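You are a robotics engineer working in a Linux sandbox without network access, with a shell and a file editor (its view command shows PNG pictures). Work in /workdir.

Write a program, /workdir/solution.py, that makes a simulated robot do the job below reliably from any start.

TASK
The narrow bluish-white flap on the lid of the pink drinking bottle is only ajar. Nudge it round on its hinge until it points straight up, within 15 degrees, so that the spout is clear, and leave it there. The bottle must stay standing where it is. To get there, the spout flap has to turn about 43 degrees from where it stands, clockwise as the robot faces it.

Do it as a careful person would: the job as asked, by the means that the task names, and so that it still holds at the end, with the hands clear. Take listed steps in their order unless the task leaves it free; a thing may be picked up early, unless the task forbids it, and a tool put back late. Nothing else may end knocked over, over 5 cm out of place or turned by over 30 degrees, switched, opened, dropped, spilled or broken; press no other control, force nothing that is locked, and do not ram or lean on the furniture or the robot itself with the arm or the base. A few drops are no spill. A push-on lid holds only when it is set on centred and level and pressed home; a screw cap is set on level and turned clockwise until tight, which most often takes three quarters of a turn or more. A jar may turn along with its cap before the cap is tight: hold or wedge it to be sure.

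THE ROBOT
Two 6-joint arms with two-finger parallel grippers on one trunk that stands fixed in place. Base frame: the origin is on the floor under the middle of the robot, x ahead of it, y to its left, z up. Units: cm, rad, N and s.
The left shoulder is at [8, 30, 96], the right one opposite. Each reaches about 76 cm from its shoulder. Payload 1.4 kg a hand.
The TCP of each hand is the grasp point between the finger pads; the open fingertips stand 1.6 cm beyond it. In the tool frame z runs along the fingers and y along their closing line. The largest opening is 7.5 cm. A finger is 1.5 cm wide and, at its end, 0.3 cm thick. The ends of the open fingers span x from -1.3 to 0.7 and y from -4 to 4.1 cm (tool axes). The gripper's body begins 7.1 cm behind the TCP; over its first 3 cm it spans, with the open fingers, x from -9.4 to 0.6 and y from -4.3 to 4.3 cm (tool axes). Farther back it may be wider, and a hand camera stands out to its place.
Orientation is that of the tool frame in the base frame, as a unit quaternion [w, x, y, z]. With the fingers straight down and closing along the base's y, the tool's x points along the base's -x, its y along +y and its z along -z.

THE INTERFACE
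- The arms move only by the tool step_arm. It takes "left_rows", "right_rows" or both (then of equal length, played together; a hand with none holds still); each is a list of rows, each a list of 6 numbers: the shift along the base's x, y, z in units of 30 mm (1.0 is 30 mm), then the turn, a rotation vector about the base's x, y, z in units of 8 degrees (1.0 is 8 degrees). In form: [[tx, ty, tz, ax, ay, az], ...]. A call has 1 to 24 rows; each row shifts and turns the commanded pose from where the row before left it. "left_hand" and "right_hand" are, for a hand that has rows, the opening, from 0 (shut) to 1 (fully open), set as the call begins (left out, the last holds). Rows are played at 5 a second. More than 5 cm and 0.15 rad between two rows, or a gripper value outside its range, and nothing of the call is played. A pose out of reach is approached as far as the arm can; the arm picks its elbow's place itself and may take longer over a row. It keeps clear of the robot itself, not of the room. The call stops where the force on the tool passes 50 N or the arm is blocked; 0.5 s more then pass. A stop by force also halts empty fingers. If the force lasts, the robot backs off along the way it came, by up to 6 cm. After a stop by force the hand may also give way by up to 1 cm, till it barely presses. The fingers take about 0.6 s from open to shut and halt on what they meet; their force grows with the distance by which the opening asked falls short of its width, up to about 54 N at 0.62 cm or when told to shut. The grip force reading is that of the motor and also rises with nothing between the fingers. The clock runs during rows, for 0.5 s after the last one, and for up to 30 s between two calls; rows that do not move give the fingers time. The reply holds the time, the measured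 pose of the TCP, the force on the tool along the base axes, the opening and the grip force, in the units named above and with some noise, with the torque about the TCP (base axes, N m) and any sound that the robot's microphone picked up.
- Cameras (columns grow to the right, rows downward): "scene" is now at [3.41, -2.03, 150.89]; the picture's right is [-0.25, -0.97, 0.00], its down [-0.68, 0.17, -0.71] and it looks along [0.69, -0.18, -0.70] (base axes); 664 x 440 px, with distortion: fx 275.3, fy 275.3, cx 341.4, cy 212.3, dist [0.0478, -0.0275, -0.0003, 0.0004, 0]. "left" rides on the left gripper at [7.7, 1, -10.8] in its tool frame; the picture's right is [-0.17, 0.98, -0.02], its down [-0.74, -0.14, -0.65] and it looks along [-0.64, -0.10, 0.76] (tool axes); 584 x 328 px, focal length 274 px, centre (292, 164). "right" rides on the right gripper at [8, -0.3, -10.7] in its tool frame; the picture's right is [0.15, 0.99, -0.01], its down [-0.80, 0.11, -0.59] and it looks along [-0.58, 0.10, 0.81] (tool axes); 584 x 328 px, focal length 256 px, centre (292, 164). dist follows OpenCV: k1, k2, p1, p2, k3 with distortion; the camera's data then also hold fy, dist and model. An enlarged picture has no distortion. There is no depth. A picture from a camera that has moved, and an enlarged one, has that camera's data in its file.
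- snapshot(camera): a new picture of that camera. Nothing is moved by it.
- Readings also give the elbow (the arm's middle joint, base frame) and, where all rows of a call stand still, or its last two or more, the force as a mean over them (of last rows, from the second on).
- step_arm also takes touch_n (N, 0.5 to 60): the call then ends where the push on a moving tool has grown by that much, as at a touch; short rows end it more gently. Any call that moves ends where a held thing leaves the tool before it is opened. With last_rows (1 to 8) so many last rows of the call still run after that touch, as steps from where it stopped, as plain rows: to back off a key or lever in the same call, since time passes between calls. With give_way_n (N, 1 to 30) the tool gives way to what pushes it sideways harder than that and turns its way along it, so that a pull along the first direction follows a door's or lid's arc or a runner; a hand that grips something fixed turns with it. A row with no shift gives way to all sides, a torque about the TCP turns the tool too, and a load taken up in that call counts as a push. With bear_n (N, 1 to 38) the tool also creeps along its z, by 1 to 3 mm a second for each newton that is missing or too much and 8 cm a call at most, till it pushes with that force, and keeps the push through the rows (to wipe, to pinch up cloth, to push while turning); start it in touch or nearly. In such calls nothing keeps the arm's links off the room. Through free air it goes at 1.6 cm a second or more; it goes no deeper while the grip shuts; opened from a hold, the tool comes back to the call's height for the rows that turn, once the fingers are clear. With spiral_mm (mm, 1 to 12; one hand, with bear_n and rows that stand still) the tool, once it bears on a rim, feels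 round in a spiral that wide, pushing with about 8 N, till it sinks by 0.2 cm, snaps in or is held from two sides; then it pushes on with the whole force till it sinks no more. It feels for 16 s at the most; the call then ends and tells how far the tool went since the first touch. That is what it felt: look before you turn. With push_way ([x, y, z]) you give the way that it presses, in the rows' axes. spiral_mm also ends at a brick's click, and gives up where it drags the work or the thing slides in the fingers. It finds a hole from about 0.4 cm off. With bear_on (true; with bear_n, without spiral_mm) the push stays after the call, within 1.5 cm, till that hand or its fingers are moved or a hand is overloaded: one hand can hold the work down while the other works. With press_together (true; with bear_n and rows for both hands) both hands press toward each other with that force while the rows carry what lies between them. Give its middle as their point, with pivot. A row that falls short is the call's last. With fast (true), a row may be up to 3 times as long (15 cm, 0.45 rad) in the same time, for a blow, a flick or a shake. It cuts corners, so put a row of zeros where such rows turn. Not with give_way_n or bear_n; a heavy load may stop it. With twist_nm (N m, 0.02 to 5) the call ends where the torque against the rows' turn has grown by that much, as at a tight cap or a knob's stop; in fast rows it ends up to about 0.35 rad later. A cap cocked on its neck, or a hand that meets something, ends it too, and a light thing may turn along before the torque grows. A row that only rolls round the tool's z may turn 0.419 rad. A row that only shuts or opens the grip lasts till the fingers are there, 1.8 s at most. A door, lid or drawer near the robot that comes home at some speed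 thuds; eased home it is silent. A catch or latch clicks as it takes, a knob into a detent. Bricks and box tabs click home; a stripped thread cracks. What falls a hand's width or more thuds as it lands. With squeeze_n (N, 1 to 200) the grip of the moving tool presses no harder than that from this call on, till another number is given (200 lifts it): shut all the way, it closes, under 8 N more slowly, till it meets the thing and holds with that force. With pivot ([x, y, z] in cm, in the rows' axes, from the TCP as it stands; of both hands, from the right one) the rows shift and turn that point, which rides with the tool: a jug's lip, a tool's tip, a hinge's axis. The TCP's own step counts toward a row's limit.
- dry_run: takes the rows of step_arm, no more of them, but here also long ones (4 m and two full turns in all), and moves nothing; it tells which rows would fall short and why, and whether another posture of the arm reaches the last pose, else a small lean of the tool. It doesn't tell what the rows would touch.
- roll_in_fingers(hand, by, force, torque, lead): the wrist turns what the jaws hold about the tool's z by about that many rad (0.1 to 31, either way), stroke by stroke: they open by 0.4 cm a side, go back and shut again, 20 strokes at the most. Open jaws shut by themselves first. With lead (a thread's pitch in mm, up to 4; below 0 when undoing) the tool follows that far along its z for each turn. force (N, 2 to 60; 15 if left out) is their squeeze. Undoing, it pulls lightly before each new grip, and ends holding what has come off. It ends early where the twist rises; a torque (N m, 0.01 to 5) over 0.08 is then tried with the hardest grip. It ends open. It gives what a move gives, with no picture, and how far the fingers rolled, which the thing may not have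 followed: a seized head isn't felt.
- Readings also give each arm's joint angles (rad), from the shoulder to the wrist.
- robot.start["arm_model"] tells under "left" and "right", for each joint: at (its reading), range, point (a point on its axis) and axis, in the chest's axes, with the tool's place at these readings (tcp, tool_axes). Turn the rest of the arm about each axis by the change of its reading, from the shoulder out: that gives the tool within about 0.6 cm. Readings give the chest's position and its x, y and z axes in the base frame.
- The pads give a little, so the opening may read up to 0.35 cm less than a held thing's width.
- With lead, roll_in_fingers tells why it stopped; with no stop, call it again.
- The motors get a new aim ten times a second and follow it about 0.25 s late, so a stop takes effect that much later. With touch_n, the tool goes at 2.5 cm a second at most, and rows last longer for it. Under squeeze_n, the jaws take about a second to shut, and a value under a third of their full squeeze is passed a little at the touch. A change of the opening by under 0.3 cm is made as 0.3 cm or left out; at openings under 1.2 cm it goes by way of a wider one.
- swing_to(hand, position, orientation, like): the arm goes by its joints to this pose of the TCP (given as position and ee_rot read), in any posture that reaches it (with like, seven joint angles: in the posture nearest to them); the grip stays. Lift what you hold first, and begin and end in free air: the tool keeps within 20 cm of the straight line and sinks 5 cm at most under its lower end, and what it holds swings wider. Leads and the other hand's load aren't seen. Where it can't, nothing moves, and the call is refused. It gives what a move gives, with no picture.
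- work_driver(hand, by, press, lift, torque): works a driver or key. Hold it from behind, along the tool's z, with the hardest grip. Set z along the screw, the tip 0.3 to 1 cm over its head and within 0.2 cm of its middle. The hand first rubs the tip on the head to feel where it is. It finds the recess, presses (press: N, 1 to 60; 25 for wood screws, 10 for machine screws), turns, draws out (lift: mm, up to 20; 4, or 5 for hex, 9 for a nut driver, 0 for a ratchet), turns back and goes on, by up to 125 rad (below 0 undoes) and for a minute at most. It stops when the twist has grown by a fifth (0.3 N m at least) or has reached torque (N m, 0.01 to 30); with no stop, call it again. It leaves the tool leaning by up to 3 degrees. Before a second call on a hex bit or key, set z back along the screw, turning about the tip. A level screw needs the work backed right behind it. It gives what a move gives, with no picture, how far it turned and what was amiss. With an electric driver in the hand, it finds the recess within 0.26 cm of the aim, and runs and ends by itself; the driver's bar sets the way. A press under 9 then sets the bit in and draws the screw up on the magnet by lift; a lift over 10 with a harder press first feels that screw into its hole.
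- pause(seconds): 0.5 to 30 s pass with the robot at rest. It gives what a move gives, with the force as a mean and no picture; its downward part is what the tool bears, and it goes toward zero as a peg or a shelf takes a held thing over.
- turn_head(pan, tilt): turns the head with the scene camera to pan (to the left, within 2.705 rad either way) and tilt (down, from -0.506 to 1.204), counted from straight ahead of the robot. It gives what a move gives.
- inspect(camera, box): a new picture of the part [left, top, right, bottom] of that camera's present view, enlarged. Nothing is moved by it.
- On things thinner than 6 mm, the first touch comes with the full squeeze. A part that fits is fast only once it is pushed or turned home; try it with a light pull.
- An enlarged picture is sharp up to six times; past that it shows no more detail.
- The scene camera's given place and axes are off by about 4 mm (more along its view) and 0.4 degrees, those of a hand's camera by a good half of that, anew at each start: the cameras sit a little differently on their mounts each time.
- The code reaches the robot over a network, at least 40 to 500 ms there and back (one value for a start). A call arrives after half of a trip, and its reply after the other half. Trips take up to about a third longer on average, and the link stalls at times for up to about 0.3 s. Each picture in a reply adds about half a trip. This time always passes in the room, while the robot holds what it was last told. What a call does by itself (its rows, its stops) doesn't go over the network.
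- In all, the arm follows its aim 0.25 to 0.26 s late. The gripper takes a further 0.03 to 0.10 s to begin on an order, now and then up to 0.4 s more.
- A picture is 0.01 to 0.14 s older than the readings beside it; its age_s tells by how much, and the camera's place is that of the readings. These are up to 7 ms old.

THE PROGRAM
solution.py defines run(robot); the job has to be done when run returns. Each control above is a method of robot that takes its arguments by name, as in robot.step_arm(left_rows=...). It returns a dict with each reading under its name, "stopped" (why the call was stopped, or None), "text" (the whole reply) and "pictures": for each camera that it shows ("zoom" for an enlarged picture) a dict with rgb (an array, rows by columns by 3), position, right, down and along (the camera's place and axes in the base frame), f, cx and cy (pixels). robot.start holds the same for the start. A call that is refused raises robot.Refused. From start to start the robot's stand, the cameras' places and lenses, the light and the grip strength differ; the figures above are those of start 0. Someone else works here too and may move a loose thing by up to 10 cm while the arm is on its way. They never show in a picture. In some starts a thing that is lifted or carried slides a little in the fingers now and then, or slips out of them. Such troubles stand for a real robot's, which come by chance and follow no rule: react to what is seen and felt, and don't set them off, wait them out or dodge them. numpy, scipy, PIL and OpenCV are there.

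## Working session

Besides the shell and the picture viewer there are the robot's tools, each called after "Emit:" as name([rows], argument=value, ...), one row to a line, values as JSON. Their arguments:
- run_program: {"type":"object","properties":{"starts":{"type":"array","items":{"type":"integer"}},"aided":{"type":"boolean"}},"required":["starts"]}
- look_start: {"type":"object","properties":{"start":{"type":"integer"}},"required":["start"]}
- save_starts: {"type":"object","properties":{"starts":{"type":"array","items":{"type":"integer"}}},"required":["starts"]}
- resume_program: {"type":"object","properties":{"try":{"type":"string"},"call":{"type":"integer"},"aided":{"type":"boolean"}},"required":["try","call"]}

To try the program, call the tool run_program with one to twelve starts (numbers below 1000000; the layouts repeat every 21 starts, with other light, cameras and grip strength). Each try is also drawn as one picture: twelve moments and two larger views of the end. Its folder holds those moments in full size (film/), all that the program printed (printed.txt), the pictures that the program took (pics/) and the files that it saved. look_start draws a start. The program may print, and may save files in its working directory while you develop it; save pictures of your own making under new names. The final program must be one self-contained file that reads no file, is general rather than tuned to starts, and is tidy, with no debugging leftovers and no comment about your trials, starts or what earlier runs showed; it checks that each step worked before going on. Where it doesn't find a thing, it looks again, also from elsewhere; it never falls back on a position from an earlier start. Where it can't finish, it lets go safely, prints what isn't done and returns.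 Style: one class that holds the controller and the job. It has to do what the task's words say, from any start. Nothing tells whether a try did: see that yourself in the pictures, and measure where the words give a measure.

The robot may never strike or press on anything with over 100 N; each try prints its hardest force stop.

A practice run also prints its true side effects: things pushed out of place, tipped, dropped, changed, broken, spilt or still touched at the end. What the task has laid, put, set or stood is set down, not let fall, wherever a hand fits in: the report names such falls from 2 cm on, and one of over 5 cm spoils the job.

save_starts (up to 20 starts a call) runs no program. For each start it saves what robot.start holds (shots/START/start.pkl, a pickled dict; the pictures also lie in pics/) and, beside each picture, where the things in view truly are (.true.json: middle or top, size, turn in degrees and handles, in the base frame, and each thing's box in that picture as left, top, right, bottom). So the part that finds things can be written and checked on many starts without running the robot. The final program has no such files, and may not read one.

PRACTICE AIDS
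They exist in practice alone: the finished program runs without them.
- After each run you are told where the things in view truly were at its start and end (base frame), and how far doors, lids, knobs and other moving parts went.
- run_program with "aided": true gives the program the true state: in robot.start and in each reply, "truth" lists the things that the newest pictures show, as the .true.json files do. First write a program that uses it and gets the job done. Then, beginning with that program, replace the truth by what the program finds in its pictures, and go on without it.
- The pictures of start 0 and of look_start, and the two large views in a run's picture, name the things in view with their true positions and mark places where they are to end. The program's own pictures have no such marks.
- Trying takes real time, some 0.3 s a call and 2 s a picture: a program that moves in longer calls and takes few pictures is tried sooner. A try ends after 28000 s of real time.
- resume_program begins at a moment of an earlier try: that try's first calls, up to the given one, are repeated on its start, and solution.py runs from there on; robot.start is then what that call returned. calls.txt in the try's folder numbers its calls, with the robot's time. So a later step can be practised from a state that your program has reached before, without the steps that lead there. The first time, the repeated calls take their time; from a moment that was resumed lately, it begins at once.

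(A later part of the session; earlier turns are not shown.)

```bash
cd /workdir && cmp main.py solution.py && wc -l solution.py && grep -nE "open\(|truth|pickle|imwrite|\.save\(" solution.py; ls runs | tail -15; cat solution.py
```

```text
734 solution.py
016_start42
016_start44
017_start0
018_start10511
018_start12604
018_start14707
018_start16812
018_start18914
018_start2100
018_start21017
018_start23120
018_start25202
018_start4203
018_start6306
018_start8410
"""Nudges the spout flap of the pink drinking bottle until it points straight up.

The outline of lid and flap is fitted to the edges in the pictures. The head camera tells the
bottle's bearing, which way the flap faces and how far it is open. The working hand's camera
adds the distance and tells where the fingers truly are, which the arm's readings do not.
The shut fingers then go in beside the flap's free end and follow its arc.
"""
import itertools

import cv2
import numpy as np
from scipy.spatial.transform import Rotation

UP = np.array([0.0, 0.0, 1.0])
DEG = np.pi / 180
HANDS = ("left", "right")

# The bottle's shape at size 1, in cm. Its frame lies in the middle of the lid's top, with x from
# the hinge to the spout. Lid profiles are (radius, height), flap profiles (along, above).
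RING = np.array([(4.45, 0.0), (4.68, -0.6), (4.68, -1.55), (4.55, -1.7)])
SKIRT = np.array([(4.25, -1.7), (4.2, -3.9), (4.05, -4.3)])
RIM_INSIDE = 3.85
HINGE = np.array([-2.72, 0.0, -0.15])
FLAP_UNDER = np.array([(-0.05, -0.15), (1.9, -0.15), (2.5, 0.38), (6.9, 0.38), (7.65, 0.08)])
FLAP_OVER = np.array([(-0.05, 0.15), (1.75, 0.15), (2.35, 0.88), (7.3, 0.88), (7.75, 0.58)])
FLAP_HALF_WIDTH = 1.0
USUAL_SIZE, SIZE_SPREAD = 0.93, 0.1
LID_EDGE, FLAP_EDGE, INNER_EDGE = range(3)
ENOUGH_POINTS = 24          # a part with fewer points of its outline in view counts as hidden
SURE_FIT = 0.66             # a thing that fits this well is the bottle
FAIR_FIT = 0.57             # it is the bottle if nothing else in the view fits better

# A finger in the tool frame: at each z, its thickness and its least x; its greatest x is constant.
FINGER = np.array([(-6.3, 2.7, -9.0), (-5.3, 2.6, -6.3), (-1.3, 0.75, -2.9), (1.6, 0.22, -0.45)])
FINGER_SOLE = 0.6
JOINTS = [0, 1, 3, 4, 5, 6]
JOINT_LAG = np.array([0.004, 0.014, 0.012, 0.011, 0.004, 0.003])  # rad by which friction holds each back

UPRIGHT = 90 * DEG
WELL_UPRIGHT = 7 * DEG      # within this, no further nudge is made
STILL_UPRIGHT = 12 * DEG    # within this, the job counts as done
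ATTEMPTS = 6
BELOW_TIP = 1.2             # cm from the flap's free end down to the TCP
FINGER_LEAN = 25 * DEG      # the fingers' side faces upward by this, so it lifts as it pushes
VIEW_PITCH = -0.45          # at this pitch the hand camera looks level between the fingers
FOLDED_RADIUS = 31.0        # cm from the shoulder to the TCP of an arm at rest


class FlapOpener:
    """Sight, arm control and the job. A step that does not work raises RuntimeError."""

    def __init__(self, robot):
        self.robot = robot
        self.state = robot.start
        self.head = robot.start["pictures"]["scene"]
        self.arms = {hand: self.describe_arm(hand) for hand in HANDS}
        self.fingers = self.finger_skin()
        self.bottle = None      # centre, axes, size and flap angle
        self.sightings = []     # what the hand cameras told about the bottle's size
        self.hand = None        # the hand that is away from its rest
        self.way_back = []      # shifts that take this hand clear of the bottle, last one first

    # ---------------------------------------------------------------- geometry

    @staticmethod
    def unit(v):
        return v / np.maximum(np.linalg.norm(v, axis=-1, keepdims=True), 1e-9)

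    @staticmethod
    def turn(rotvec):
        return Rotation.from_rotvec(rotvec).as_matrix()

    @staticmethod
    def rotvec(matrix):
        return Rotation.from_matrix(matrix).as_rotvec()

    @staticmethod
    def direction(yaw, pitch=0.0):
        return np.array([np.cos(yaw) * np.cos(pitch), np.sin(yaw) * np.cos(pitch), np.sin(pitch)])

    @staticmethod
    def bearing(v):
        return np.arctan2(v[1], v[0])

    def tool_axes(self, yaw, pitch, roll=0.0):
        """Axes of a tool that points that way, with its camera underneath at no roll."""
        z, y = self.direction(yaw, pitch), self.direction(yaw + np.pi / 2)
        return np.column_stack([np.cross(y, z), y, z]) @ self.turn(UP * roll)

    # ---------------------------------------------------------------- pictures

    @staticmethod
    def project(camera, points):
        rays = points - camera["position"]
        depth = np.maximum(rays @ camera["along"], 0.5)
        x, y = rays @ camera["right"] / depth, rays @ camera["down"] / depth
        if camera.get("dist") is not None:
            k1, k2 = camera["dist"][:2]
            r2 = np.minimum(x * x + y * y, 2.5)
            x, y = np.array([x, y]) * (1 + r2 * (k1 + r2 * k2))
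        return np.stack([camera["cx"] - 0.5 + camera["f"] * x,
                         camera["cy"] - 0.5 + camera.get("fy", camera["f"]) * y], -1)

    @staticmethod
    def sample(image, pixels):
        grid = pixels.reshape(-1, pixels.shape[-2], 2).astype(np.float32)
        return cv2.remap(image, grid, None, cv2.INTER_LINEAR).reshape(pixels.shape[:-1] + image.shape[2:])

    @staticmethod
    def doubled(normals):
        """Directions with their angle doubled, so that opposite ones are the same."""
        x, y = normals[..., 0], normals[..., 1]
        return np.stack([x * x - y * y, 2 * x * y], -1)

    def enlarge(self, name, camera, target, radius):
        """An enlarged picture that shows about that radius round the target."""
        height, width = camera["rgb"].shape[:2]
        depth = max((target - camera["position"]) @ camera["along"], 1.0)
        half = np.array([width, height]) * np.clip(radius * camera["f"] / depth / height, 1 / 12, 1 / 2)
        middle = np.clip(self.project(camera, target), half, [width, height] - half)
        box = [int(round(v)) for v in (*(middle - half), *(middle + half))]
        return self.robot.inspect(camera=name, box=box)["pictures"]["zoom"]

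    def hand_picture(self, target, radius):
        """An enlarged picture from the working hand, with its own fingers masked out."""
        position, axes = self.reading(self.hand)
        mount = self.arms[self.hand]["camera"]
        camera = dict(mount, position=position + axes @ mount["position"],
                      **{key: axes @ mount[key] for key in ("right", "down", "along")})
        picture = self.enlarge(self.hand, camera, target, radius)
        lens = dict(mount, **{key: picture[key] for key in ("f", "cx", "cy")})
        gap = self.state[self.hand + "_gripper_width"] / 2
        free = np.ones(picture["rgb"].shape[:2], np.float32)
        for side, i in itertools.product((-1, 1), range(len(FINGER) - 1)):
            corners = np.array([(x, side * y, z + 0.2) for z, thick, top in FINGER[i:i + 2]
                                for x in (top, FINGER_SOLE + 0.2) for y in (gap - 0.3, gap + thick + 0.3)])
            cv2.fillConvexPoly(free, cv2.convexHull(self.project(lens, corners).astype(np.int32)), 0)
        return dict(picture, free=free)

    def level_view(self, picture, target, per_cm, half):
        """The picture redrawn upright round the target at a given scale, with its edges."""
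        ray = target - picture["position"]
        along = self.unit(ray)
        right = self.unit(np.cross(along, UP))
        down = np.cross(along, right)
        nx, ny = (np.asarray(half) * per_cm).astype(int)
        view = dict(position=picture["position"], right=right, down=down, along=along, per_cm=per_cm,
                    f=per_cm * np.linalg.norm(ray), cx=nx + 0.5, cy=ny + 0.5)
        rows, columns = np.mgrid[-ny:ny + 1, -nx:nx + 1][..., None] / per_cm
        pixels = self.project(picture, target + columns * right + rows * down)
        rgb = cv2.GaussianBlur(picture["rgb"].astype(np.float32), (0, 0), max(0.4, 0.5 * picture["f"] / view["f"]))
        rgb = cv2.GaussianBlur(self.sample(rgb, pixels), (0, 0), 0.6)
        free = picture.get("free", np.ones(picture["rgb"].shape[:2], np.float32))
        seen = cv2.erode((self.sample(free, pixels) > 0.99).astype(np.float32), np.ones((7, 7), np.uint8))
        r, g, b = np.moveaxis(np.log(rgb + 40), -1, 0)
        tones = np.dstack([(r + g + b) / 3, 2.5 * (r - g), 1.5 * (b - (r + g) / 2)])
        dx, dy = (cv2.Sobel(tones, -1, *order, scale=1 / 8) * seen[..., None] for order in ((1, 0), (0, 1)))
        power = (dx * dx + dy * dy).sum(-1)
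        grain = max(0.008 ** 2, 3 * np.quantile(power[seen > 0], 0.4)) if seen.any() else 1.0
        edges = self.doubled(np.stack([dx, dy], -1)).sum(2) / (power + grain)[..., None]
        return dict(view, seen=seen, redness=r - g, dx=dx, dy=dy, grain=grain, edges=edges.astype(np.float32))

    def close_view(self, picture, pose):
        size = pose["size"]
        return self.level_view(picture, pose["centre"] + UP * size, 14 / size, (9.5 * size, 9.5 * size))

    # ---------------------------------------------------------------- the bottle's shape

    @staticmethod
    def place(pose, points):
        return pose["centre"] + pose["size"] * points @ pose["axes"].T

    @staticmethod
    def circles(profile, count=48):
        round_ = np.arange(count) * 2 * np.pi / count
        return np.array([np.c_[r * np.cos(round_), r * np.sin(round_), np.full(count, z)] for r, z in profile])

    @staticmethod
    def flap_points(profile, across, angle):
        c, s = np.cos(angle), np.sin(angle)
        return HINGE + [0, across, 0] + profile @ np.array([[c, 0, s], [-s, 0, c]])

    def silhouette(self, view, pose, solids, spacing):
        """Points round the convex solids' outlines, their outward normals, and what they cover."""
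        mask = np.zeros(view["seen"].shape, np.float32)
        points, normals = [], []
        for solid in solids:
            pixels = self.project(view, self.place(pose, solid))
            hull = cv2.convexHull(pixels.astype(np.float32), returnPoints=False)[:, 0]
            cv2.fillConvexPoly(mask, np.round(pixels[hull] * 16).astype(np.int32), 1, shift=4)
            hull = np.r_[hull, hull[0]]
            sides = np.diff(pixels[hull], axis=0)
            length = np.r_[0, np.cumsum(np.linalg.norm(sides, axis=1))]
            marks = np.arange(0.1, length[-1], spacing * view["per_cm"])
            points.append(np.column_stack([np.interp(marks, length, column) for column in solid[hull].T]))
            normals.append(self.unit(sides[np.searchsorted(length, marks) - 1])[:, ::-1] * [1, -1])
        return np.concatenate(points), np.concatenate(normals), mask

    def outline(self, view, pose, with_rim=False):
        """The edges that a bottle in this pose shows: points in its frame, normals in the view, kinds."""
        def covered(mask, points, normals, beyond):
            return self.sample(mask, self.project(view, self.place(pose, points)) + normals * beyond) > 0.5

        eye = self.unit((view["position"] - pose["centre"]) @ pose["axes"])
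        ring, ring_normals, ring_mask = self.silhouette(view, pose, [self.circles(RING).reshape(-1, 3)], 0.25)
        skirt, skirt_normals, skirt_mask = self.silhouette(view, pose, [self.circles(SKIRT).reshape(-1, 3)], 0.25)
        shown = ~covered(ring_mask, skirt, skirt_normals, 1.0) & (skirt[:, 2] < SKIRT[0, 1] - 0.05)
        skirt, skirt_normals = skirt[shown], skirt_normals[shown]
        parts = [(ring, ring_normals, np.where(covered(skirt_mask, ring, ring_normals, 1.5), INNER_EDGE, LID_EDGE)),
                 (skirt, skirt_normals, np.where(skirt[:, 2] < SKIRT[-1, 1] + 0.1, INNER_EDGE, LID_EDGE))]
        if with_rim and eye[2] > 0.2:
            for rim, least in zip(self.circles([(RIM_INSIDE, 0), RING[0]], 96), (-np.inf, 0)):
                pixels = self.project(view, self.place(pose, rim))
                normals = self.unit(np.roll(pixels, 1, 0) - np.roll(pixels, -1, 0))[:, ::-1] * [1, -1]
                shown = rim @ eye > least
                parts.append((rim[shown], normals[shown], np.full(shown.sum(), INNER_EDGE)))
        points, normals, kinds = map(np.concatenate, zip(*parts))
        if pose["angle"] is None:
            return points, normals, kinds
        corners = np.array([self.flap_points(profile, side * FLAP_HALF_WIDTH, pose["angle"])
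                            for profile in (FLAP_UNDER, FLAP_OVER) for side in (-1, 1)])
        pieces = [corners[:, i:i + 2].reshape(-1, 3) for i in range(len(FLAP_OVER) - 1)]
        flap, flap_normals, flap_mask = self.silhouette(view, pose, pieces, 0.175)
        shown = ~covered(flap_mask, flap, flap_normals, 1.5) & (flap[:, 2] > 0.15)
        if eye[2] < 0:
            shown &= ~covered(cv2.dilate(ring_mask, None), flap, flap_normals, 0)
        free = ~covered(cv2.dilate(flap_mask, None), points, normals, 0)
        return (np.r_[points[free], flap[shown]], np.r_[normals[free], flap_normals[shown]],
                np.r_[kinds[free], np.full(shown.sum(), FLAP_EDGE)])

    # ---------------------------------------------------------------- fitting the shape

    def spot_lids(self, picture, guess, slack, scales):
        """The places within slack (cm across, cm up) of the guess where the outline matches best."""
        size, radius = guess["size"], 36
        view = self.level_view(picture, guess["centre"], 4 / size, np.add(slack, radius / 4 * size))
        edges = cv2.GaussianBlur(view["edges"], (0, 0), 0.6)
        middle = self.project(view, guess["centre"])
        matches = []
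        for scale in scales:
            pose = dict(guess, size=size * scale)
            points, normals, kinds = self.outline(view, pose, with_rim=True)
            pixels = self.project(view, self.place(pose, points)) - middle + radius
            x, y = np.round(pixels).astype(int).clip(0, 2 * radius).T
            weights = (np.where(kinds == INNER_EDGE, 0.5, 1.0) * (abs(pixels - radius).max(1) <= radius))[:, None]
            stencil = np.zeros((2 * radius + 1, 2 * radius + 1, 2), np.float32)
            np.add.at(stencil, (y, x), self.doubled(normals) * weights / max(weights.sum(), 1))
            matches.append(cv2.matchTemplate(edges, stencil, cv2.TM_CCORR))
        best, which = np.max(matches, 0), np.argmax(matches, 0)
        found = []
        for _ in range(3):
            _, match, _, (x, y) = cv2.minMaxLoc(best)
            across, down = (np.array([x, y]) + radius - middle) / view["per_cm"]
            ray = guess["centre"] + across * view["right"] + down * view["down"] - view["position"]
            found.append(dict(guess, centre=view["position"] + ray / scales[which[y, x]], match=match))
            cv2.circle(best, (x, y), 4, -1.0, -1)
        return found

    def distinct(self, picture, poses, count, apart):
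        """The best matching poses that lie that far apart (cm) across the camera's view."""
        kept = []
        for pose in sorted(poses, key=lambda pose: -pose["match"]):
            ray = self.unit(pose["centre"] - picture["position"])
            if all(np.linalg.norm(np.cross(other["centre"] - pose["centre"], ray)) > apart for other in kept):
< truncated lines 282-496 >
...* np.exp(-0.5 * (apart / 40) ** 2) * (hand[:, None] == hand)
        weighted = np.linalg.solve(alike + np.diag((0.5 + 0.02 * lever) ** 2), per_size)
        return ((USUAL_SIZE / SIZE_SPREAD ** 2 - (weighted * shift).sum())
                / (1 / SIZE_SPREAD ** 2 + (weighted * per_size).sum()))

    # ---------------------------------------------------------------- the arms

    def reading(self, hand):
        w, x, y, z = self.state[hand + "_ee_rot"]
        return np.array(self.state[hand + "_position"]), Rotation.from_quat([x, y, z, w]).as_matrix()

    def true_pose(self):
        arm, (position, axes) = self.arms[self.hand], self.reading(self.hand)
        return position + arm["shift"], arm["twist"] @ axes

    def describe_arm(self, hand):
        """The arm's build and its camera's mount. shift and twist lead from its read pose to the true one."""
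        model = {key: np.array(value) for key, value in self.robot.start["arm_model"][hand].items()}
        _, shoulder, _, elbow, forearm_end, wrist, roll = model["point"]
        position, axes = self.reading(hand)
        picture = self.robot.start["pictures"][hand]
        camera = dict(picture, position=(picture["position"] - position) @ axes,
                      **{key: picture[key] @ axes for key in ("right", "down", "along")})
        to_wrist, to_roll = (np.array([wrist, roll]) - model["tcp"]) @ model["tool_axes"].T
        return dict(model=model, camera=camera, shoulder=shoulder + self.state["chest position"],
                    span=np.linalg.norm(elbow - shoulder) + np.linalg.norm(forearm_end - elbow),
                    wrist=np.array([to_roll[0], 0, to_wrist[2]]),
                    wrist_link=np.linalg.norm(np.cross(wrist - forearm_end, model["axis"][5])),
                    lag=np.zeros(len(JOINTS)), shift=np.zeros(3), twist=np.eye(3))

    def spare_reach(self, hand, position, axes):
        """How many cm the arm is short of full stretch at this read pose."""
        arm = self.arms[hand]
        post = np.r_[arm["model"]["point"][0][:2], arm["shoulder"][2]]
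        wrist = position + axes @ arm["wrist"] - post
        outward = self.direction(self.bearing(wrist))
        link = self.unit(outward * (outward @ axes[:, 2]) + UP * axes[2, 2]) * arm["wrist_link"]
        return arm["span"] - np.linalg.norm(wrist - link - outward * np.linalg.norm(arm["shoulder"] - post))

    def jacobian(self, hand, angles):
        """The TCP's shift and turn for a turn of each joint."""
        model = self.arms[hand]["model"]
        rotation, offset, hinges = np.eye(3), np.zeros(3), []
        for joint, angle in zip(JOINTS, angles):
            axis, point = rotation @ model["axis"][joint], rotation @ model["point"][joint] + offset
            hinges.append((axis, point))
            bend = self.turn(axis * (angle - model["at"][joint]))
            rotation, offset = bend @ rotation, bend @ (offset - point) + point
        tcp = rotation @ model["tcp"] + offset
        return np.array([np.r_[np.cross(axis, tcp - point), axis] for axis, point in hinges]).T

    def rows_for(self, hand, motion, count):
        """Rows for an even motion, with a lead for each joint that turns back against its friction."""
        arm = self.arms[hand]
        angles = np.array(self.state[hand + "_joint angles"])[JOINTS]
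        per_row = np.repeat([3.0, 8 * DEG], 3)
        plain, rows = motion / count / per_row, []
        for _ in range(count):
            slopes = self.jacobian(hand, angles) / per_row[:, None]
            change = np.linalg.solve(slopes.T @ slopes + 0.01 * np.eye(6), slopes.T @ plain)
            lag = np.clip(arm["lag"] + np.clip(3 * change, -JOINT_LAG, JOINT_LAG), -JOINT_LAG, JOINT_LAG)
            rows.append((plain + slopes @ (lag - arm["lag"])).tolist())
            angles, arm["lag"] = angles + change, lag
        return rows + [[0.0] * 6]

    def move(self, goals, pace=2.5, opening=None):
        """Takes hands straight to read poses {hand: (position, axes)}, at pace cm a row."""
        motions = {}
        for hand, (position, axes) in goals.items():
            position_now, axes_now = self.reading(hand)
            motions[hand] = np.r_[position - position_now, self.rotvec(axes @ axes_now.T)]
        count = 1 + int(max(max(np.linalg.norm(m[:3]) / pace, np.linalg.norm(m[3:]) / 0.1) for m in motions.values()))
        rows = {hand: self.rows_for(hand, motion, count) for hand, motion in motions.items()}
        for first in range(0, count, 24):
            orders = {hand + "_rows": rows[hand][first:first + 24] for hand in goals}
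            if opening is not None:
                orders.update({hand + "_hand": opening for hand in goals})
            self.state = self.robot.step_arm(**orders)
            if self.state["stopped"]:
                raise RuntimeError(f"the arm was stopped ({self.state['stopped']})")

    def reach(self, position, axes, pace, opening=None):
        """Takes the working hand's TCP truly to that position, with these read axes."""
        self.move({self.hand: (position - self.arms[self.hand]["shift"], axes)}, pace, opening)

    def rest_pose(self, hand, yaw):
        """Folded back near the shoulder, where the arm hides nothing within its reach from the head."""
        position = self.arms[hand]["shoulder"] + FOLDED_RADIUS * self.direction(yaw) + 5 * UP
        return position, self.tool_axes(yaw, VIEW_PITCH)

    def fold_arms(self):
        self.move({hand: (self.reading(hand)[0] + 7 * UP, self.reading(hand)[1]) for hand in HANDS})
        self.move({hand: self.rest_pose(hand, 0.0) for hand in HANDS})

    def withdraw(self):
        """Takes the working hand off the flap, out the way it came in, and back to its rest."""
        if self.hand is None:
            return
        while self.way_back:
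            shift, (position, axes) = self.way_back.pop(), self.reading(self.hand)
            self.move({self.hand: (position + shift, axes)}, pace=np.linalg.norm(shift) / 5)
        yaw = self.bearing(self.reading(self.hand)[0] - self.arms[self.hand]["shoulder"])
        self.move({self.hand: self.rest_pose(self.hand, yaw)}, opening=1.0)
        self.hand = None

    # ---------------------------------------------------------------- planning the nudge

    @staticmethod
    def finger_skin():
        """Points on the outer sides of the shut fingers, in the tool frame."""
        z = np.arange(FINGER[-1, 0], -4.0, -0.15)
        thick, top = np.interp(z, FINGER[:, 0], FINGER[:, 1]), np.interp(z, FINGER[:, 0], FINGER[:, 2])
        return np.concatenate([np.c_[FINGER_SOLE + (top - FINGER_SOLE) * share, side * thick, z]
                               for share in np.linspace(0, 1, 15) for side in (-1, 1)])

    def flap_face(self, angle, side):
        """The face that is pushed, in cm in the bottle's frame: side 1 opens the flap, -1 brings it back."""
        return self.bottle["size"] * self.flap_points(FLAP_UNDER if side > 0 else FLAP_OVER, 0.0, angle)

    def gap_to_flap(self, position, axes, angle, side):
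        """How far fingers in this true pose can go level toward the flap till they touch; None if they miss."""
        face = self.flap_face(angle, side)
        skin = (position + self.fingers @ axes.T - self.bottle["centre"]) @ self.bottle["axes"]
        skin = skin[(abs(skin[:, 1]) < FLAP_HALF_WIDTH * self.bottle["size"]) & (skin[:, 2] < face[-1, 2])]
        return np.min(side * (skin[:, 0] - np.interp(skin[:, 2], face[:, 2], face[:, 0]))) if len(skin) else None

    def touch_point(self, stance, angle, gap=0.0):
        """The TCP's true place at which the fingers are that far from the flap at this angle."""
        axes, side = self.arms[stance["hand"]]["twist"] @ stance["axes"], stance["side"]
        tip = self.bottle["centre"] + self.bottle["axes"] @ self.flap_face(angle, side)[-1]
        position = tip - BELOW_TIP * UP - axes[:, 2] * (FINGER[-1, 0] - stance["overlap"])
        return position + side * self.bottle["axes"][:, 0] * (gap - self.gap_to_flap(position, axes, angle, side))

    def choose_stance(self, hands):
        """The hand and its pose for the nudge: fingers as nearly along the hinge as the reach allows."""
        side = 1 if self.bottle["angle"] < UPRIGHT else -1
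        away = side * self.bottle["axes"][:, 0]
        stances = []
        for hand, swing, pitch, overlap in itertools.product(hands, range(-48, 49, 6), range(-12, 19, 5),
                                                             (0.9, 0.4, -0.1)):
            arm = self.arms[hand]
            yaw = self.bearing(self.bottle["centre"] - arm["shoulder"]) + swing * DEG
            inward = self.direction(yaw)
            skew = np.arcsin(np.clip(inward @ away, -1, 1)) / DEG + 10
            stance = dict(hand=hand, side=side, inward=inward, overlap=overlap,
                          gap=1.2 / max(0.5, np.cos(max(skew, 0) * DEG)),
                          axes=self.tool_axes(yaw, pitch * DEG, FINGER_LEAN * np.sign(np.cross(away, inward)[2])))
            ends = self.touch_point(stance, self.bottle["angle"], stance["gap"]), self.touch_point(stance, UPRIGHT)
            stance["spare"] = min(self.spare_reach(hand, end - arm["shift"], stance["axes"]) for end in ends)
            lens = np.linspace(*ends, 5) + stance["axes"] @ arm["camera"]["position"] - self.bottle["centre"]
            lens_room = np.linalg.norm(lens[:, :2], axis=1).min() - RING[:, 0].max() * self.bottle["size"]
            stance["cost"] = ((skew / (25 if skew > 0 else 40)) ** 2 + (swing / 40) ** 2 + ((pitch + 12) / 12) ** 2
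                              + ((0.9 - overlap) / 0.25) ** 2 + (min(0, lens_room - 3.5) / 0.4) ** 2
                              + (min(0, stance["spare"] - 2.0) / 0.5) ** 2
                              + (min(0, stance["spare"] - 0.4) / 0.1) ** 2 - 3 * (hand == self.hand))
            stances.append(stance)
        return min(stances, key=lambda stance: stance["cost"])

    # ---------------------------------------------------------------- the job

    def size_up(self, hand):
        """Looks at the bottle from well away with this hand, which tells its size and its distance."""
        self.hand = hand
        centre, arm = self.bottle["centre"], self.arms[hand]
        yaw = self.bearing(centre - arm["shoulder"])
        room = (centre - arm["shoulder"]) @ self.direction(yaw) - FOLDED_RADIUS
        self.reach(centre - np.clip(room, 20, 27) * self.direction(yaw) + 2 * UP,
                   self.tool_axes(yaw, VIEW_PITCH), 2.5, opening=1.0)
        self.bottle = self.find_bottle()
        if self.hand is None or np.linalg.norm(self.bottle["centre"] - centre) > 4:
            raise RuntimeError("the bottle is no longer where it was")
        self.look_from_hand(7.0, self.bottle["size"] + SIZE_SPREAD * np.linspace(-1.2, 1.2, 7))

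    def go_beside_flap(self):
        """Brings the shut fingers, look by look, beside the flap's free end. Returns their stance."""
        stance = self.choose_stance([self.hand])
        beside = self.touch_point(stance, self.bottle["angle"], stance["gap"])
        before = np.r_[(beside - 12 * stance["inward"])[:2], self.bottle["centre"][2]]
        dip = np.cross(UP, stance["inward"]) * (np.arcsin(stance["axes"][2, 2]) + 15 * DEG)
        self.reach(before - 5 * stance["inward"], self.turn(dip) @ stance["axes"], 2.0, opening=0.0)
        self.look_from_hand(4.0)
        self.reach(before, self.turn(dip) @ stance["axes"], 1.2)
        self.look_from_hand(2.5)
        stance = self.choose_stance([self.hand])
        if stance["spare"] < -0.3:
            raise RuntimeError("the flap is out of reach")
        self.way_back = [-9 * stance["inward"] + 0.5 * UP]
        for short, dipped, play in ((7.5, 0.4, 3.0), (5.0, 0.0, 1.5), (2.5, 0.0, 1.0), (0.0, 0.0, 1.0)):
            self.reach(self.touch_point(stance, self.bottle["angle"], stance["gap"]) - short * stance["inward"],
                       self.turn(dip * dipped) @ stance["axes"], 0.7)
            self.look_from_hand(1.5)
            miss = self.true_pose()[0] - self.touch_point(stance, self.bottle["angle"], stance["gap"])
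            if np.linalg.norm(np.cross(miss, stance["inward"])) > play:
                raise RuntimeError("the fingers are off their way to the flap")
        return stance

    def sweep(self, stance):
        """Pushes the flap round in short strokes, and sees after each that it, not the bottle, has followed."""
        arm, side = self.arms[self.hand], stance["side"]
        away, first_shift = side * self.bottle["axes"][:, 0], arm["shift"]
        self.way_back.append(away * (stance["gap"] + 0.6))
        self.reach(self.touch_point(stance, self.bottle["angle"], 0.3), stance["axes"], 0.3)
        gap = 0.0
        for _ in range(8):
            left = side * (UPRIGHT - self.bottle["angle"])
            if left < 2.5 * DEG:
                return
            aim = self.bottle["angle"] + side * left / np.ceil(left / (13 * DEG))
            self.reach(self.touch_point(stance, aim, gap), stance["axes"], 0.3)
            self.bottle["angle"] = aim
            self.look_from_hand(1.5)
            given_way = (arm["shift"] - first_shift) @ away
            if given_way > 1.5:
                self.way_back.append(away * given_way)
                raise RuntimeError("the bottle gives way")
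            gap = self.gap_to_flap(*self.true_pose(), self.bottle["angle"], side)
            if gap is None or abs(gap) > 1.5:
                raise RuntimeError("the flap does not follow the fingers")

    def nudge(self):
        self.size_up(self.choose_stance(HANDS)["hand"])
        hand = self.choose_stance(HANDS)["hand"]
        if hand != self.hand:
            self.withdraw()
            self.size_up(hand)
        self.sweep(self.go_beside_flap())

    def raise_flap(self):
        self.fold_arms()
        self.bottle = self.find_bottle()
        for _ in range(ATTEMPTS):
            if abs(self.bottle["angle"] - UPRIGHT) < WELL_UPRIGHT:
                return
            try:
                self.nudge()
            except (RuntimeError, self.robot.Refused) as trouble:
                print(f"Drawing back to look again: {trouble}.")
            self.withdraw()
            self.bottle = self.find_bottle()
        if abs(self.bottle["angle"] - UPRIGHT) > STILL_UPRIGHT:
            raise RuntimeError(f"it stands at {self.bottle['angle'] / DEG:.0f} degrees")

    def run(self):
        try:
            self.raise_flap()
            print(f"Done: the flap stands at {self.bottle['angle'] / DEG:.0f} degrees and the hands are clear.")
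        except (RuntimeError, self.robot.Refused) as trouble:
            print(f"Not done: the flap has not been seen upright; {trouble}.")
            try:
                self.withdraw()
            except (RuntimeError, self.robot.Refused) as hindrance:
                print(f"The hand is not back at its rest: {hindrance}.")


def run(robot):
    FlapOpener(robot).run()
```

Emit:
run_program(starts=[27301,29405,31508,33609,35713,37815,39916,42018,44119], aided=false)

```text
start 27301: the program ran to its end; ended at 51 s after 34 calls; force stops 0; side effects: none; picture: runs/019_start27301/film.png
truly, at the start (base frame, cm): spout flap middle [70.8, 1.6, 94.8], turned to 43.0 degrees (shut 0.0, open 130.0); caution label middle [50.5, 37.2, 73.2], turned 26.0 degrees; price label middle [52.1, 33.9, 73.2], turned 26.0 degrees; label backing card middle [55.3, 37.5, 73.1], turned 26.0 degrees; caution label middle [54.5, 39.2, 73.2], turned 26.0 degrees; price label middle [56.1, 35.9, 73.2], turned 26.0 degrees; brown pine cone middle [47.4, 51.6, 74.8], turned 172.0 degrees; misprinted price label middle [60.1, 37.9, 73.2], turned 26.0 degrees; boxwood sprig middle [55.4, 53.8, 74.8], turned 82.0 degrees; birch log middle [51.8, 56.9, 74.9], turned -8.0 degrees; birch log middle [54.0, 56.7, 74.9], turned -8.0 degrees; twine ball middle [48.2, 59.2, 74.9], turned -9.0 degrees; part-filled gift tray middle [55.9, 55.5, 75.0], turned -8.0 degrees; brown pine cone middle [53.3, 60.5, 74.8], turned 72.0 degrees; white bauble middle [64.0, 56.7, 75.2], turned 172.0 degrees; pink bottle lid middle [70.9, 1.7, 83.6], turned 2.0 degrees
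truly, at the end (base frame, cm): spout flap middle [70.9, -1.2, 95.7], turned to 90.5 degrees (shut 0.0, open 130.0); price label middle [52.1, 33.9, 73.2], turned 26.0 degrees; caution label middle [50.5, 37.2, 73.2], turned 26.0 degrees; price label middle [56.1, 35.9, 73.2], turned 26.0 degrees; pink bottle lid middle [70.9, 1.7, 83.6], turned 2.0 degrees; label backing card middle [55.3, 37.5, 73.1], turned 26.0 degrees; misprinted price label middle [60.1, 37.9, 73.2], turned 26.0 degrees; pink drinking bottle middle [70.9, 1.7, 81.9], turned 2.0 degrees
truly, parts that move: spout flap turns from 0 (shut) to 130 (open) degrees: 43 at the start, 43 to 90.5 on the way, 90.5 at the end
Done: the flap stands at 90 degrees and the hands are clear.

start 29405: the program ran to its end; ended at 57 s after 34 calls; force stops 0; side effects: none; picture: runs/019_start29405/film.png
truly, at the start (base frame, cm): spout flap middle [69.4, 2.7, 91.4], turned to 40.0 degrees (shut 0.0, open 130.0); price label middle [45.2, 35.7, 70.8], turned -46.0 degrees; price label middle [48.2, 32.7, 70.8], turned -46.0 degrees; label backing card middle [49.5, 33.9, 70.7], turned -46.0 degrees; misprinted price label middle [51.2, 29.6, 70.8], turned -46.0 degrees; caution label middle [47.8, 38.2, 70.8], turned -46.0 degrees; caution label middle [50.8, 35.1, 70.8], turned -46.0 degrees; caution label middle [53.8, 32.1, 70.8], turned -46.0 degrees; brown pine cone middle [44.7, 48.1, 72.3], turned 176.0 degrees; boxwood sprig middle [52.2, 50.6, 72.3], turned 86.0 degrees; birch log middle [48.6, 53.4, 72.4], turned -4.0 degrees; birch log middle [50.7, 53.4, 72.4], turned -4.0 degrees; twine ball middle [45.0, 55.3, 72.5], turned -5.0 degrees; part-filled gift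 tray middle [52.6, 52.3, 72.6], turned -4.0 degrees; brown pine cone middle [49.7, 56.9, 72.3], turned 76.0 degrees; white bauble middle [60.3, 54.0, 72.7], turned 176.0 degrees
truly, at the end (base frame, cm): spout flap middle [69.5, -0.2, 92.4], turned to 92.4 degrees (shut 0.0, open 130.0); misprinted price label middle [51.2, 29.6, 70.8], turned -46.0 degrees; price label middle [48.2, 32.7, 70.8], turned -46.0 degrees; price label middle [45.2, 35.7, 70.8], turned -46.0 degrees; label backing card middle [49.5, 33.9, 70.7], turned -46.0 degrees; caution label middle [53.8, 32.1, 70.8], turned -46.0 degrees; caution label middle [50.8, 35.1, 70.8], turned -46.0 degrees; pink bottle lid middle [69.5, 2.6, 80.7], turned 2.0 degrees; caution label middle [47.8, 38.2, 70.8], turned -46.0 degrees; pink drinking bottle middle [69.5, 2.6, 79.2], turned 2.0 degrees; brown pine cone middle [44.7, 48.1, 72.3], turned 176.0 degrees
truly, parts that move: spout flap turns from 0 (shut) to 130 (open) degrees: 40 at the start, 40 to 92.4 on the way, 92.4 at the end
Done: the flap stands at 92 degrees and the hands are clear.

start 31508: the program ran to its end; ended at 53 s after 34 calls; force stops 0; side effects: none; picture: runs/019_start31508/film.png
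truly, at the start (base frame, cm): spout flap middle [74.7, 0.5, 93.5], turned to 40.0 degrees (shut 0.0, open 130.0); caution label middle [49.0, 34.0, 72.2], turned 35.0 degrees; price label middle [51.1, 31.0, 72.2], turned 35.0 degrees; caution label middle [52.6, 36.5, 72.2], turned 35.0 degrees; label backing card middle [53.7, 35.1, 72.2], turned 35.0 degrees; price label middle [54.7, 33.6, 72.2], turned 35.0 degrees; brown pine cone middle [50.4, 47.4, 73.8], turned -168.0 degrees; misprinted price label middle [58.3, 36.1, 72.2], turned 35.0 degrees; twine ball middle [48.6, 54.7, 74.0], turned 12.0 degrees; birch log middle [52.7, 53.8, 74.0], turned 13.0 degrees; boxwood sprig middle [57.0, 52.1, 73.8], turned 103.0 degrees; birch log middle [54.8, 54.4, 74.0], turned 13.0 degrees; part-filled gift tray middle [56.9, 53.9, 74.1], turned 13.0 degrees; brown pine cone middle [52.8, 57.6, 73.8], turned 92.0 degrees; white bauble middle [64.0, 57.9, 74.2], turned -167.0 degrees
truly, at the end (base frame, cm): spout flap middle [74.9, -2.3, 94.5], turned to 90.6 degrees (shut 0.0, open 130.0); price label middle [51.1, 31.0, 72.2], turned 35.0 degrees; caution label middle [49.0, 34.0, 72.2], turned 35.0 degrees; price label middle [54.7, 33.6, 72.2], turned 35.0 degrees; label backing card middle [53.7, 35.1, 72.2], turned 35.0 degrees; caution label middle [52.6, 36.5, 72.2], turned 35.0 degrees; misprinted price label middle [58.3, 36.1, 72.2], turned 35.0 degrees; brown pine cone middle [50.4, 47.4, 73.8], turned -168.0 degrees; pink bottle lid middle [74.8, 0.5, 82.5], turned 4.0 degrees
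truly, parts that move: spout flap turns from 0 (shut) to 130 (open) degrees: 40 at the start, 40 to 90.6 on the way, 90.6 at the end
Done: the flap stands at 91 degrees and the hands are clear.

start 33609: the program ran to its end; ended at 55 s after 32 calls; force stops 0; side effects: none; picture: runs/019_start33609/film.png
truly, at the start (base frame, cm): spout flap middle [71.0, -4.2, 94.7], turned to 40.0 degrees (shut 0.0, open 130.0); price label middle [54.0, 30.4, 73.2], turned 1.0 degrees; caution label middle [54.0, 34.1, 73.2], turned 1.0 degrees; price label middle [58.5, 30.4, 73.2], turned 1.0 degrees; label backing card middle [58.5, 32.3, 73.1], turned 1.0 degrees; caution label middle [58.4, 34.1, 73.2], turned 1.0 degrees; brown pine cone middle [54.2, 45.5, 74.8], turned -166.0 degrees; misprinted price label middle [63.0, 30.5, 73.2], turned 1.0 degrees; caution label middle [62.9, 34.2, 73.2], turned 1.0 degrees; twine ball middle [52.1, 52.7, 74.9], turned 13.0 degrees; birch log middle [56.3, 52.0, 74.9], turned 14.0 degrees; boxwood sprig middle [60.8, 50.4, 74.8], turned 104.0 degrees; birch log middle [58.4, 52.7, 74.9], turned 14.0 degrees; brown pine cone middle [56.3, 55.9, 74.8], turned 94.0 degrees; part-filled gift tray middle [60.6, 52.2, 75.0], turned 14.0 degrees; pink wrist strap middle [71.5, -9.0, 81.4], its own corners [[70.7, -8.7, 88.2], [72.2, -8.5, 88.2], [72.1, -8.1, 88.0], [70.7, -8.2, 88.0]], 18% lying open
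truly, at the end (base frame, cm): spout flap middle [70.8, -7.1, 95.7], turned to 90.6 degrees (shut 0.0, open 130.0); price label middle [54.0, 30.4, 73.2], turned 1.0 degrees; caution label middle [54.0, 34.1, 73.2], turned 1.0 degrees; price label middle [58.5, 30.4, 73.2], turned 1.0 degrees; brown pine cone middle [54.2, 45.5, 74.8], turned -166.0 degrees; label backing card middle [58.5, 32.3, 73.1], turned 1.0 degrees; caution label middle [58.4, 34.1, 73.2], turned 1.0 degrees; misprinted price label middle [63.0, 30.5, 73.2], turned 1.0 degrees; caution label middle [62.9, 34.2, 73.2], turned 1.0 degrees; twine ball middle [52.1, 52.7, 74.9], turned 13.0 degrees; birch log middle [56.3, 52.0, 74.9], turned 14.0 degrees; boxwood sprig middle [60.8, 50.4, 74.8], turned 104.0 degrees; birch log middle [58.4, 52.7, 74.9], turned 14.0 degrees; pink bottle lid middle [71.1, -4.3, 83.6], turned -4.0 degrees; brown pine cone middle [56.3, 55.9, 74.8], turned 94.0 degrees; part-filled gift tray middle [60.6, 52.2, 75.0], turned 14.0 degrees
truly, parts that move: spout flap turns from 0 (shut) to 130 (open) degrees: 40 at the start, 40 to 90.6 on the way, 90.6 at the end
Done: the flap stands at 90 degrees and the hands are clear.

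start 35713: the program ran to its end; ended at 49 s after 34 calls; force stops 0; side effects: none; picture: runs/019_start35713/film.png
truly, at the start (base frame, cm): spout flap middle [71.4, -9.4, 94.5], turned to 40.0 degrees (shut 0.0, open 130.0); caution label middle [52.5, 22.5, 73.0], turned 45.0 degrees; caution label middle [55.6, 25.6, 73.0], turned 45.0 degrees; label backing card middle [56.9, 24.3, 73.0], turned 45.0 degrees; price label middle [55.1, 19.9, 73.0], turned 45.0 degrees; caution label middle [58.8, 28.8, 73.0], turned 45.0 degrees; price label middle [58.2, 23.0, 73.0], turned 45.0 degrees; misprinted price label middle [61.4, 26.2, 73.0], turned 45.0 degrees; twine ball middle [56.1, 47.1, 74.8], turned -19.0 degrees; part-filled gift tray middle [63.0, 42.2, 74.9], turned -18.0 degrees; white bauble middle [71.2, 41.9, 75.1], turned 162.0 degrees; pink wrist strap middle [71.8, -14.1, 81.2], its own corners [[71.0, -13.8, 88.0], [72.5, -13.7, 88.0], [72.4, -13.2, 87.8], [71.0, -13.3, 87.8]], 18% lying open; pink bottle lid middle [71.4, -9.5, 83.4], turned -4.0 degrees; pink drinking bottle middle [71.4, -9.5, 81.8], turned -4.0 degrees; clear lid middle [59.3, 65.6, 78.5], turned -3.0 degrees; clear lid middle [59.1, 65.6, 74.8], turned 4.0 degrees
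truly, at the end (base frame, cm): spout flap middle [71.2, -12.3, 95.5], turned to 91.5 degrees (shut 0.0, open 130.0); caution label middle [52.5, 22.5, 73.0], turned 45.0 degrees; caution label middle [55.6, 25.6, 73.0], turned 45.0 degrees; label backing card middle [56.9, 24.3, 73.0], turned 45.0 degrees; price label middle [55.1, 19.9, 73.0], turned 45.0 degrees; caution label middle [58.8, 28.8, 73.0], turned 45.0 degrees; price label middle [58.2, 23.0, 73.0], turned 45.0 degrees; twine ball middle [56.1, 47.1, 74.8], turned -19.0 degrees; misprinted price label middle [61.4, 26.2, 73.0], turned 45.0 degrees; birch log middle [59.2, 44.2, 74.8], turned -18.0 degrees; boxwood sprig middle [62.2, 40.6, 74.6], turned 72.0 degrees; birch log middle [61.4, 43.7, 74.8], turned -18.0 degrees; part-filled gift tray middle [63.0, 42.2, 74.9], turned -18.0 degrees; pink bottle lid middle [71.4, -9.5, 83.4], turned -4.0 degrees; pink wrist strap middle [71.8, -14.1, 81.2], its own corners [[71.0, -13.8, 88.0], [72.5, -13.7, 88.0], [72.4, -13.2, 87.8], [71.0, -13.3, 87.8]], 18% lying open; pink drinking bottle middle [71.4, -9.4, 81.8], turned -4.0 degrees
truly, parts that move: spout flap turns from 0 (shut) to 130 (open) degrees: 40 at the start, 40 to 91.5 on the way, 91.5 at the end
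Done: the flap stands at 91 degrees and the hands are clear.

start 37815: the program ran to its end; ended at 49 s after 34 calls; force stops 0; side effects: none; picture: runs/019_start37815/film.png
truly, at the start (base frame, cm): spout flap middle [70.2, -9.8, 90.8], turned to 40.0 degrees (shut 0.0, open 130.0); brown pine cone middle [53.2, 36.0, 71.7], turned -174.0 degrees; caution label middle [51.8, 21.1, 70.2], turned 48.0 degrees; caution label middle [54.7, 24.3, 70.2], turned 48.0 degrees; twine ball middle [52.2, 43.2, 71.8], turned 5.0 degrees; label backing card middle [56.0, 23.1, 70.1], turned 48.0 degrees; caution label middle [57.5, 27.4, 70.2], turned 48.0 degrees; price label middle [54.4, 18.7, 70.2], turned 48.0 degrees; price label middle [57.3, 21.9, 70.2], turned 48.0 degrees; boxwood sprig middle [60.1, 39.8, 71.7], turned 96.0 degrees; misprinted price label middle [60.1, 25.0, 70.2], turned 48.0 degrees; brown pine cone middle [56.6, 45.6, 71.7], turned 86.0 degrees; part-filled gift tray middle [60.2, 41.6, 72.0], turned 6.0 degrees; pink wrist strap middle [70.6, -14.4, 78.0], its own corners [[69.9, -14.1, 84.5], [71.3, -13.9, 84.5], [71.2, -13.5, 84.3], [69.8, -13.6, 84.3]], 18% lying open; pink bottle lid middle [70.3, -9.9, 80.1], turned -4.0 degrees; pink drinking bottle middle [70.3, -9.9, 78.5], turned -4.0 degrees
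truly, at the end (base frame, cm): spout flap middle [70.0, -12.6, 91.7], turned to 91.7 degrees (shut 0.0, open 130.0); brown pine cone middle [53.2, 36.0, 71.7], turned -174.0 degrees; caution label middle [51.8, 21.1, 70.2], turned 48.0 degrees; twine ball middle [52.2, 43.2, 71.8], turned 5.0 degrees; caution label middle [54.7, 24.3, 70.2], turned 48.0 degrees; label backing card middle [56.0, 23.1, 70.1], turned 48.0 degrees; birch log middle [56.0, 41.9, 71.8], turned 6.0 degrees; caution label middle [57.5, 27.4, 70.2], turned 48.0 degrees; price label middle [54.4, 18.7, 70.2], turned 48.0 degrees; price label middle [57.3, 21.9, 70.2], turned 48.0 degrees; birch log middle [58.1, 42.3, 71.8], turned 6.0 degrees; boxwood sprig middle [60.1, 39.8, 71.7], turned 96.0 degrees; brown pine cone middle [56.6, 45.6, 71.7], turned 86.0 degrees; misprinted price label middle [60.1, 25.0, 70.2], turned 48.0 degrees; pink bottle lid middle [70.2, -9.9, 80.1], turned -4.0 degrees; part-filled gift tray middle [60.2, 41.6, 72.0], turned 6.0 degrees
truly, parts that move: spout flap turns from 0 (shut) to 130 (open) degrees: 40 at the start, 40 to 91.7 on the way, 91.7 at the end
Done: the flap stands at 91 degrees and the hands are clear.

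start 39916: the program ran to its end; ended at 52 s after 34 calls; force stops 0; side effects: none; picture: runs/019_start39916/film.png
truly, at the start (base frame, cm): spout flap middle [70.2, 4.5, 92.3], turned to 40.0 degrees (shut 0.0, open 130.0); price label middle [51.4, 37.7, 71.1], turned -17.0 degrees; caution label middle [52.5, 41.2, 71.1], turned -17.0 degrees; price label middle [55.6, 36.4, 71.1], turned -17.0 degrees; label backing card middle [56.2, 38.2, 71.1], turned -17.0 degrees; caution label middle [56.7, 39.9, 71.1], turned -17.0 degrees; brown pine cone middle [45.9, 50.8, 72.7], turned -177.0 degrees; misprinted price label middle [59.9, 35.2, 71.1], turned -17.0 degrees; caution label middle [60.9, 38.6, 71.1], turned -17.0 degrees; boxwood sprig middle [53.2, 54.3, 72.7], turned 93.0 degrees; birch log middle [49.2, 56.7, 72.8], turned 3.0 degrees; twine ball middle [45.3, 58.3, 72.9], turned 2.0 degrees; birch log middle [51.4, 57.0, 72.8], turned 3.0 degrees; part-filled gift tray middle [53.5, 56.1, 73.0], turned 3.0 degrees; brown pine cone middle [50.0, 60.4, 72.7], turned 83.0 degrees; white bauble middle [61.1, 58.7, 73.1], turned -177.0 degrees
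truly, at the end (base frame, cm): spout flap middle [70.5, 1.5, 93.3], turned to 91.9 degrees (shut 0.0, open 130.0); pink bottle lid middle [70.3, 4.4, 81.4], turned 5.0 degrees; price label middle [51.4, 37.7, 71.1], turned -17.0 degrees; price label middle [55.6, 36.4, 71.1], turned -17.0 degrees; caution label middle [52.5, 41.2, 71.1], turned -17.0 degrees; label backing card middle [56.2, 38.2, 71.1], turned -17.0 degrees; misprinted price label middle [59.9, 35.2, 71.1], turned -17.0 degrees; caution label middle [56.7, 39.9, 71.1], turned -17.0 degrees; pink drinking bottle middle [70.3, 4.4, 79.8], turned 5.0 degrees; caution label middle [60.9, 38.6, 71.1], turned -17.0 degrees; brown pine cone middle [45.9, 50.8, 72.7], turned -177.0 degrees
truly, parts that move: spout flap turns from 0 (shut) to 130 (open) degrees: 40 at the start, 40 to 91.9 on the way, 91.9 at the end
Done: the flap stands at 92 degrees and the hands are clear.

start 42018: the program ran to its end; ended at 47 s after 32 calls; force stops 0; side effects: none; picture: runs/019_start42018/film.png
truly, at the start (base frame, cm): spout flap middle [70.4, -8.0, 91.8], turned to 45.9 degrees (shut 0.0, open 130.0); price label middle [53.6, 30.1, 70.7], turned -34.0 degrees; brown pine cone middle [52.5, 41.9, 72.3], turned 174.0 degrees; caution label middle [55.6, 33.1, 70.7], turned -34.0 degrees; price label middle [57.2, 27.7, 70.7], turned -34.0 degrees; label backing card middle [58.2, 29.2, 70.6], turned -34.0 degrees; caution label middle [59.2, 30.7, 70.7], turned -34.0 degrees; misprinted price label middle [60.7, 25.3, 70.7], turned -34.0 degrees; twine ball middle [53.0, 49.2, 72.4], turned -7.0 degrees; birch log middle [56.5, 47.1, 72.4], turned -6.0 degrees; caution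 label middle [62.7, 28.2, 70.7], turned -34.0 degrees; part-filled gift tray middle [60.6, 45.9, 72.5], turned -6.0 degrees; brown pine cone middle [57.9, 50.6, 72.3], turned 74.0 degrees; pink wrist strap middle [70.9, -12.3, 78.6], its own corners [[70.2, -12.0, 85.2], [71.6, -11.9, 85.2], [71.5, -11.4, 85.0], [70.1, -11.6, 85.0]], 18% lying open; pink bottle lid middle [70.5, -7.8, 80.8], turned -3.0 degrees; pink drinking bottle middle [70.5, -7.8, 79.2], turned -3.0 degrees
truly, at the end (base frame, cm): spout flap middle [70.2, -10.6, 92.5], turned to 91.2 degrees (shut 0.0, open 130.0); price label middle [53.6, 30.1, 70.7], turned -34.0 degrees; brown pine cone middle [52.5, 41.9, 72.3], turned 174.0 degrees; caution label middle [55.6, 33.1, 70.7], turned -34.0 degrees; price label middle [57.2, 27.7, 70.7], turned -34.0 degrees; label backing card middle [58.2, 29.2, 70.6], turned -34.0 degrees; pink bottle lid middle [70.4, -7.8, 80.8], turned -3.0 degrees; caution label middle [59.2, 30.7, 70.7], turned -34.0 degrees; twine ball middle [53.0, 49.2, 72.4], turned -7.0 degrees; birch log middle [56.5, 47.1, 72.4], turned -6.0 degrees; misprinted price label middle [60.7, 25.3, 70.7], turned -34.0 degrees; boxwood sprig middle [60.1, 44.2, 72.2], turned 84.0 degrees; caution label middle [62.7, 28.2, 70.7], turned -34.0 degrees; birch log middle [58.7, 47.0, 72.4], turned -6.0 degrees; part-filled gift tray middle [60.6, 45.9, 72.5], turned -6.0 degrees; brown pine cone middle [57.9, 50.6, 72.3], turned 74.0 degrees
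truly, parts that move: spout flap turns from 0 (shut) to 130 (open) degrees: 45.9 at the start, 45.9 to 91.2 on the way, 91.2 at the end
Done: the flap stands at 90 degrees and the hands are clear.

start 44119: the program ran to its end; ended at 56 s after 34 calls; force stops 0; side effects: none; picture: runs/019_start44119/film.png
truly, at the start (base frame, cm): spout flap middle [68.8, 6.3, 91.9], turned to 40.0 degrees (shut 0.0, open 130.0); caution label middle [45.5, 35.3, 70.9], turned 58.0 degrees; price label middle [48.6, 33.4, 70.9], turned 58.0 degrees; caution label middle [47.8, 39.0, 70.9], turned 58.0 degrees; label backing card middle [49.4, 38.0, 70.9], turned 58.0 degrees; price label middle [50.9, 37.1, 70.9], turned 58.0 degrees; caution label middle [50.1, 42.7, 70.9], turned 58.0 degrees; misprinted price label middle [53.2, 40.8, 70.9], turned 58.0 degrees; brown pine cone middle [42.1, 50.6, 72.5], turned -163.0 degrees; boxwood sprig middle [48.2, 55.8, 72.5], turned 107.0 degrees; birch log middle [43.8, 57.0, 72.6], turned 17.0 degrees; twine ball middle [39.7, 57.5, 72.6], turned 17.0 degrees; birch log middle [45.8, 57.8, 72.6], turned 17.0 degrees; part-filled gift tray middle [48.0, 57.5, 72.7], turned 17.0 degrees; brown pine cone middle [43.6, 60.8, 72.5], turned 97.0 degrees; pink bottle lid middle [68.8, 6.2, 81.1], turned 5.0 degrees
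truly, at the end (base frame, cm): spout flap middle [69.0, 3.4, 92.9], turned to 91.9 degrees (shut 0.0, open 130.0); caution label middle [45.5, 35.3, 70.9], turned 58.0 degrees; price label middle [48.6, 33.4, 70.9], turned 58.0 degrees; pink bottle lid middle [68.8, 6.3, 81.1], turned 5.0 degrees; caution label middle [47.8, 39.0, 70.9], turned 58.0 degrees; label backing card middle [49.4, 38.0, 70.9], turned 58.0 degrees; price label middle [50.9, 37.1, 70.9], turned 58.0 degrees; pink drinking bottle middle [68.8, 6.3, 79.5], turned 5.0 degrees; caution label middle [50.1, 42.7, 70.9], turned 58.0 degrees; misprinted price label middle [53.2, 40.8, 70.9], turned 58.0 degrees; pink wrist strap middle [70.0, 1.8, 78.9], its own corners [[69.2, 2.0, 85.5], [70.5, 2.4, 85.5], [70.4, 2.8, 85.3], [69.1, 2.5, 85.3]], 19% lying open; brown pine cone middle [42.1, 50.6, 72.5], turned -163.0 degrees
truly, parts that move: spout flap turns from 0 (shut) to 130 (open) degrees: 40 at the start, 40 to 91.9 on the way, 91.9 at the end
Done: the flap stands at 92 degrees and the hands are clear.
```

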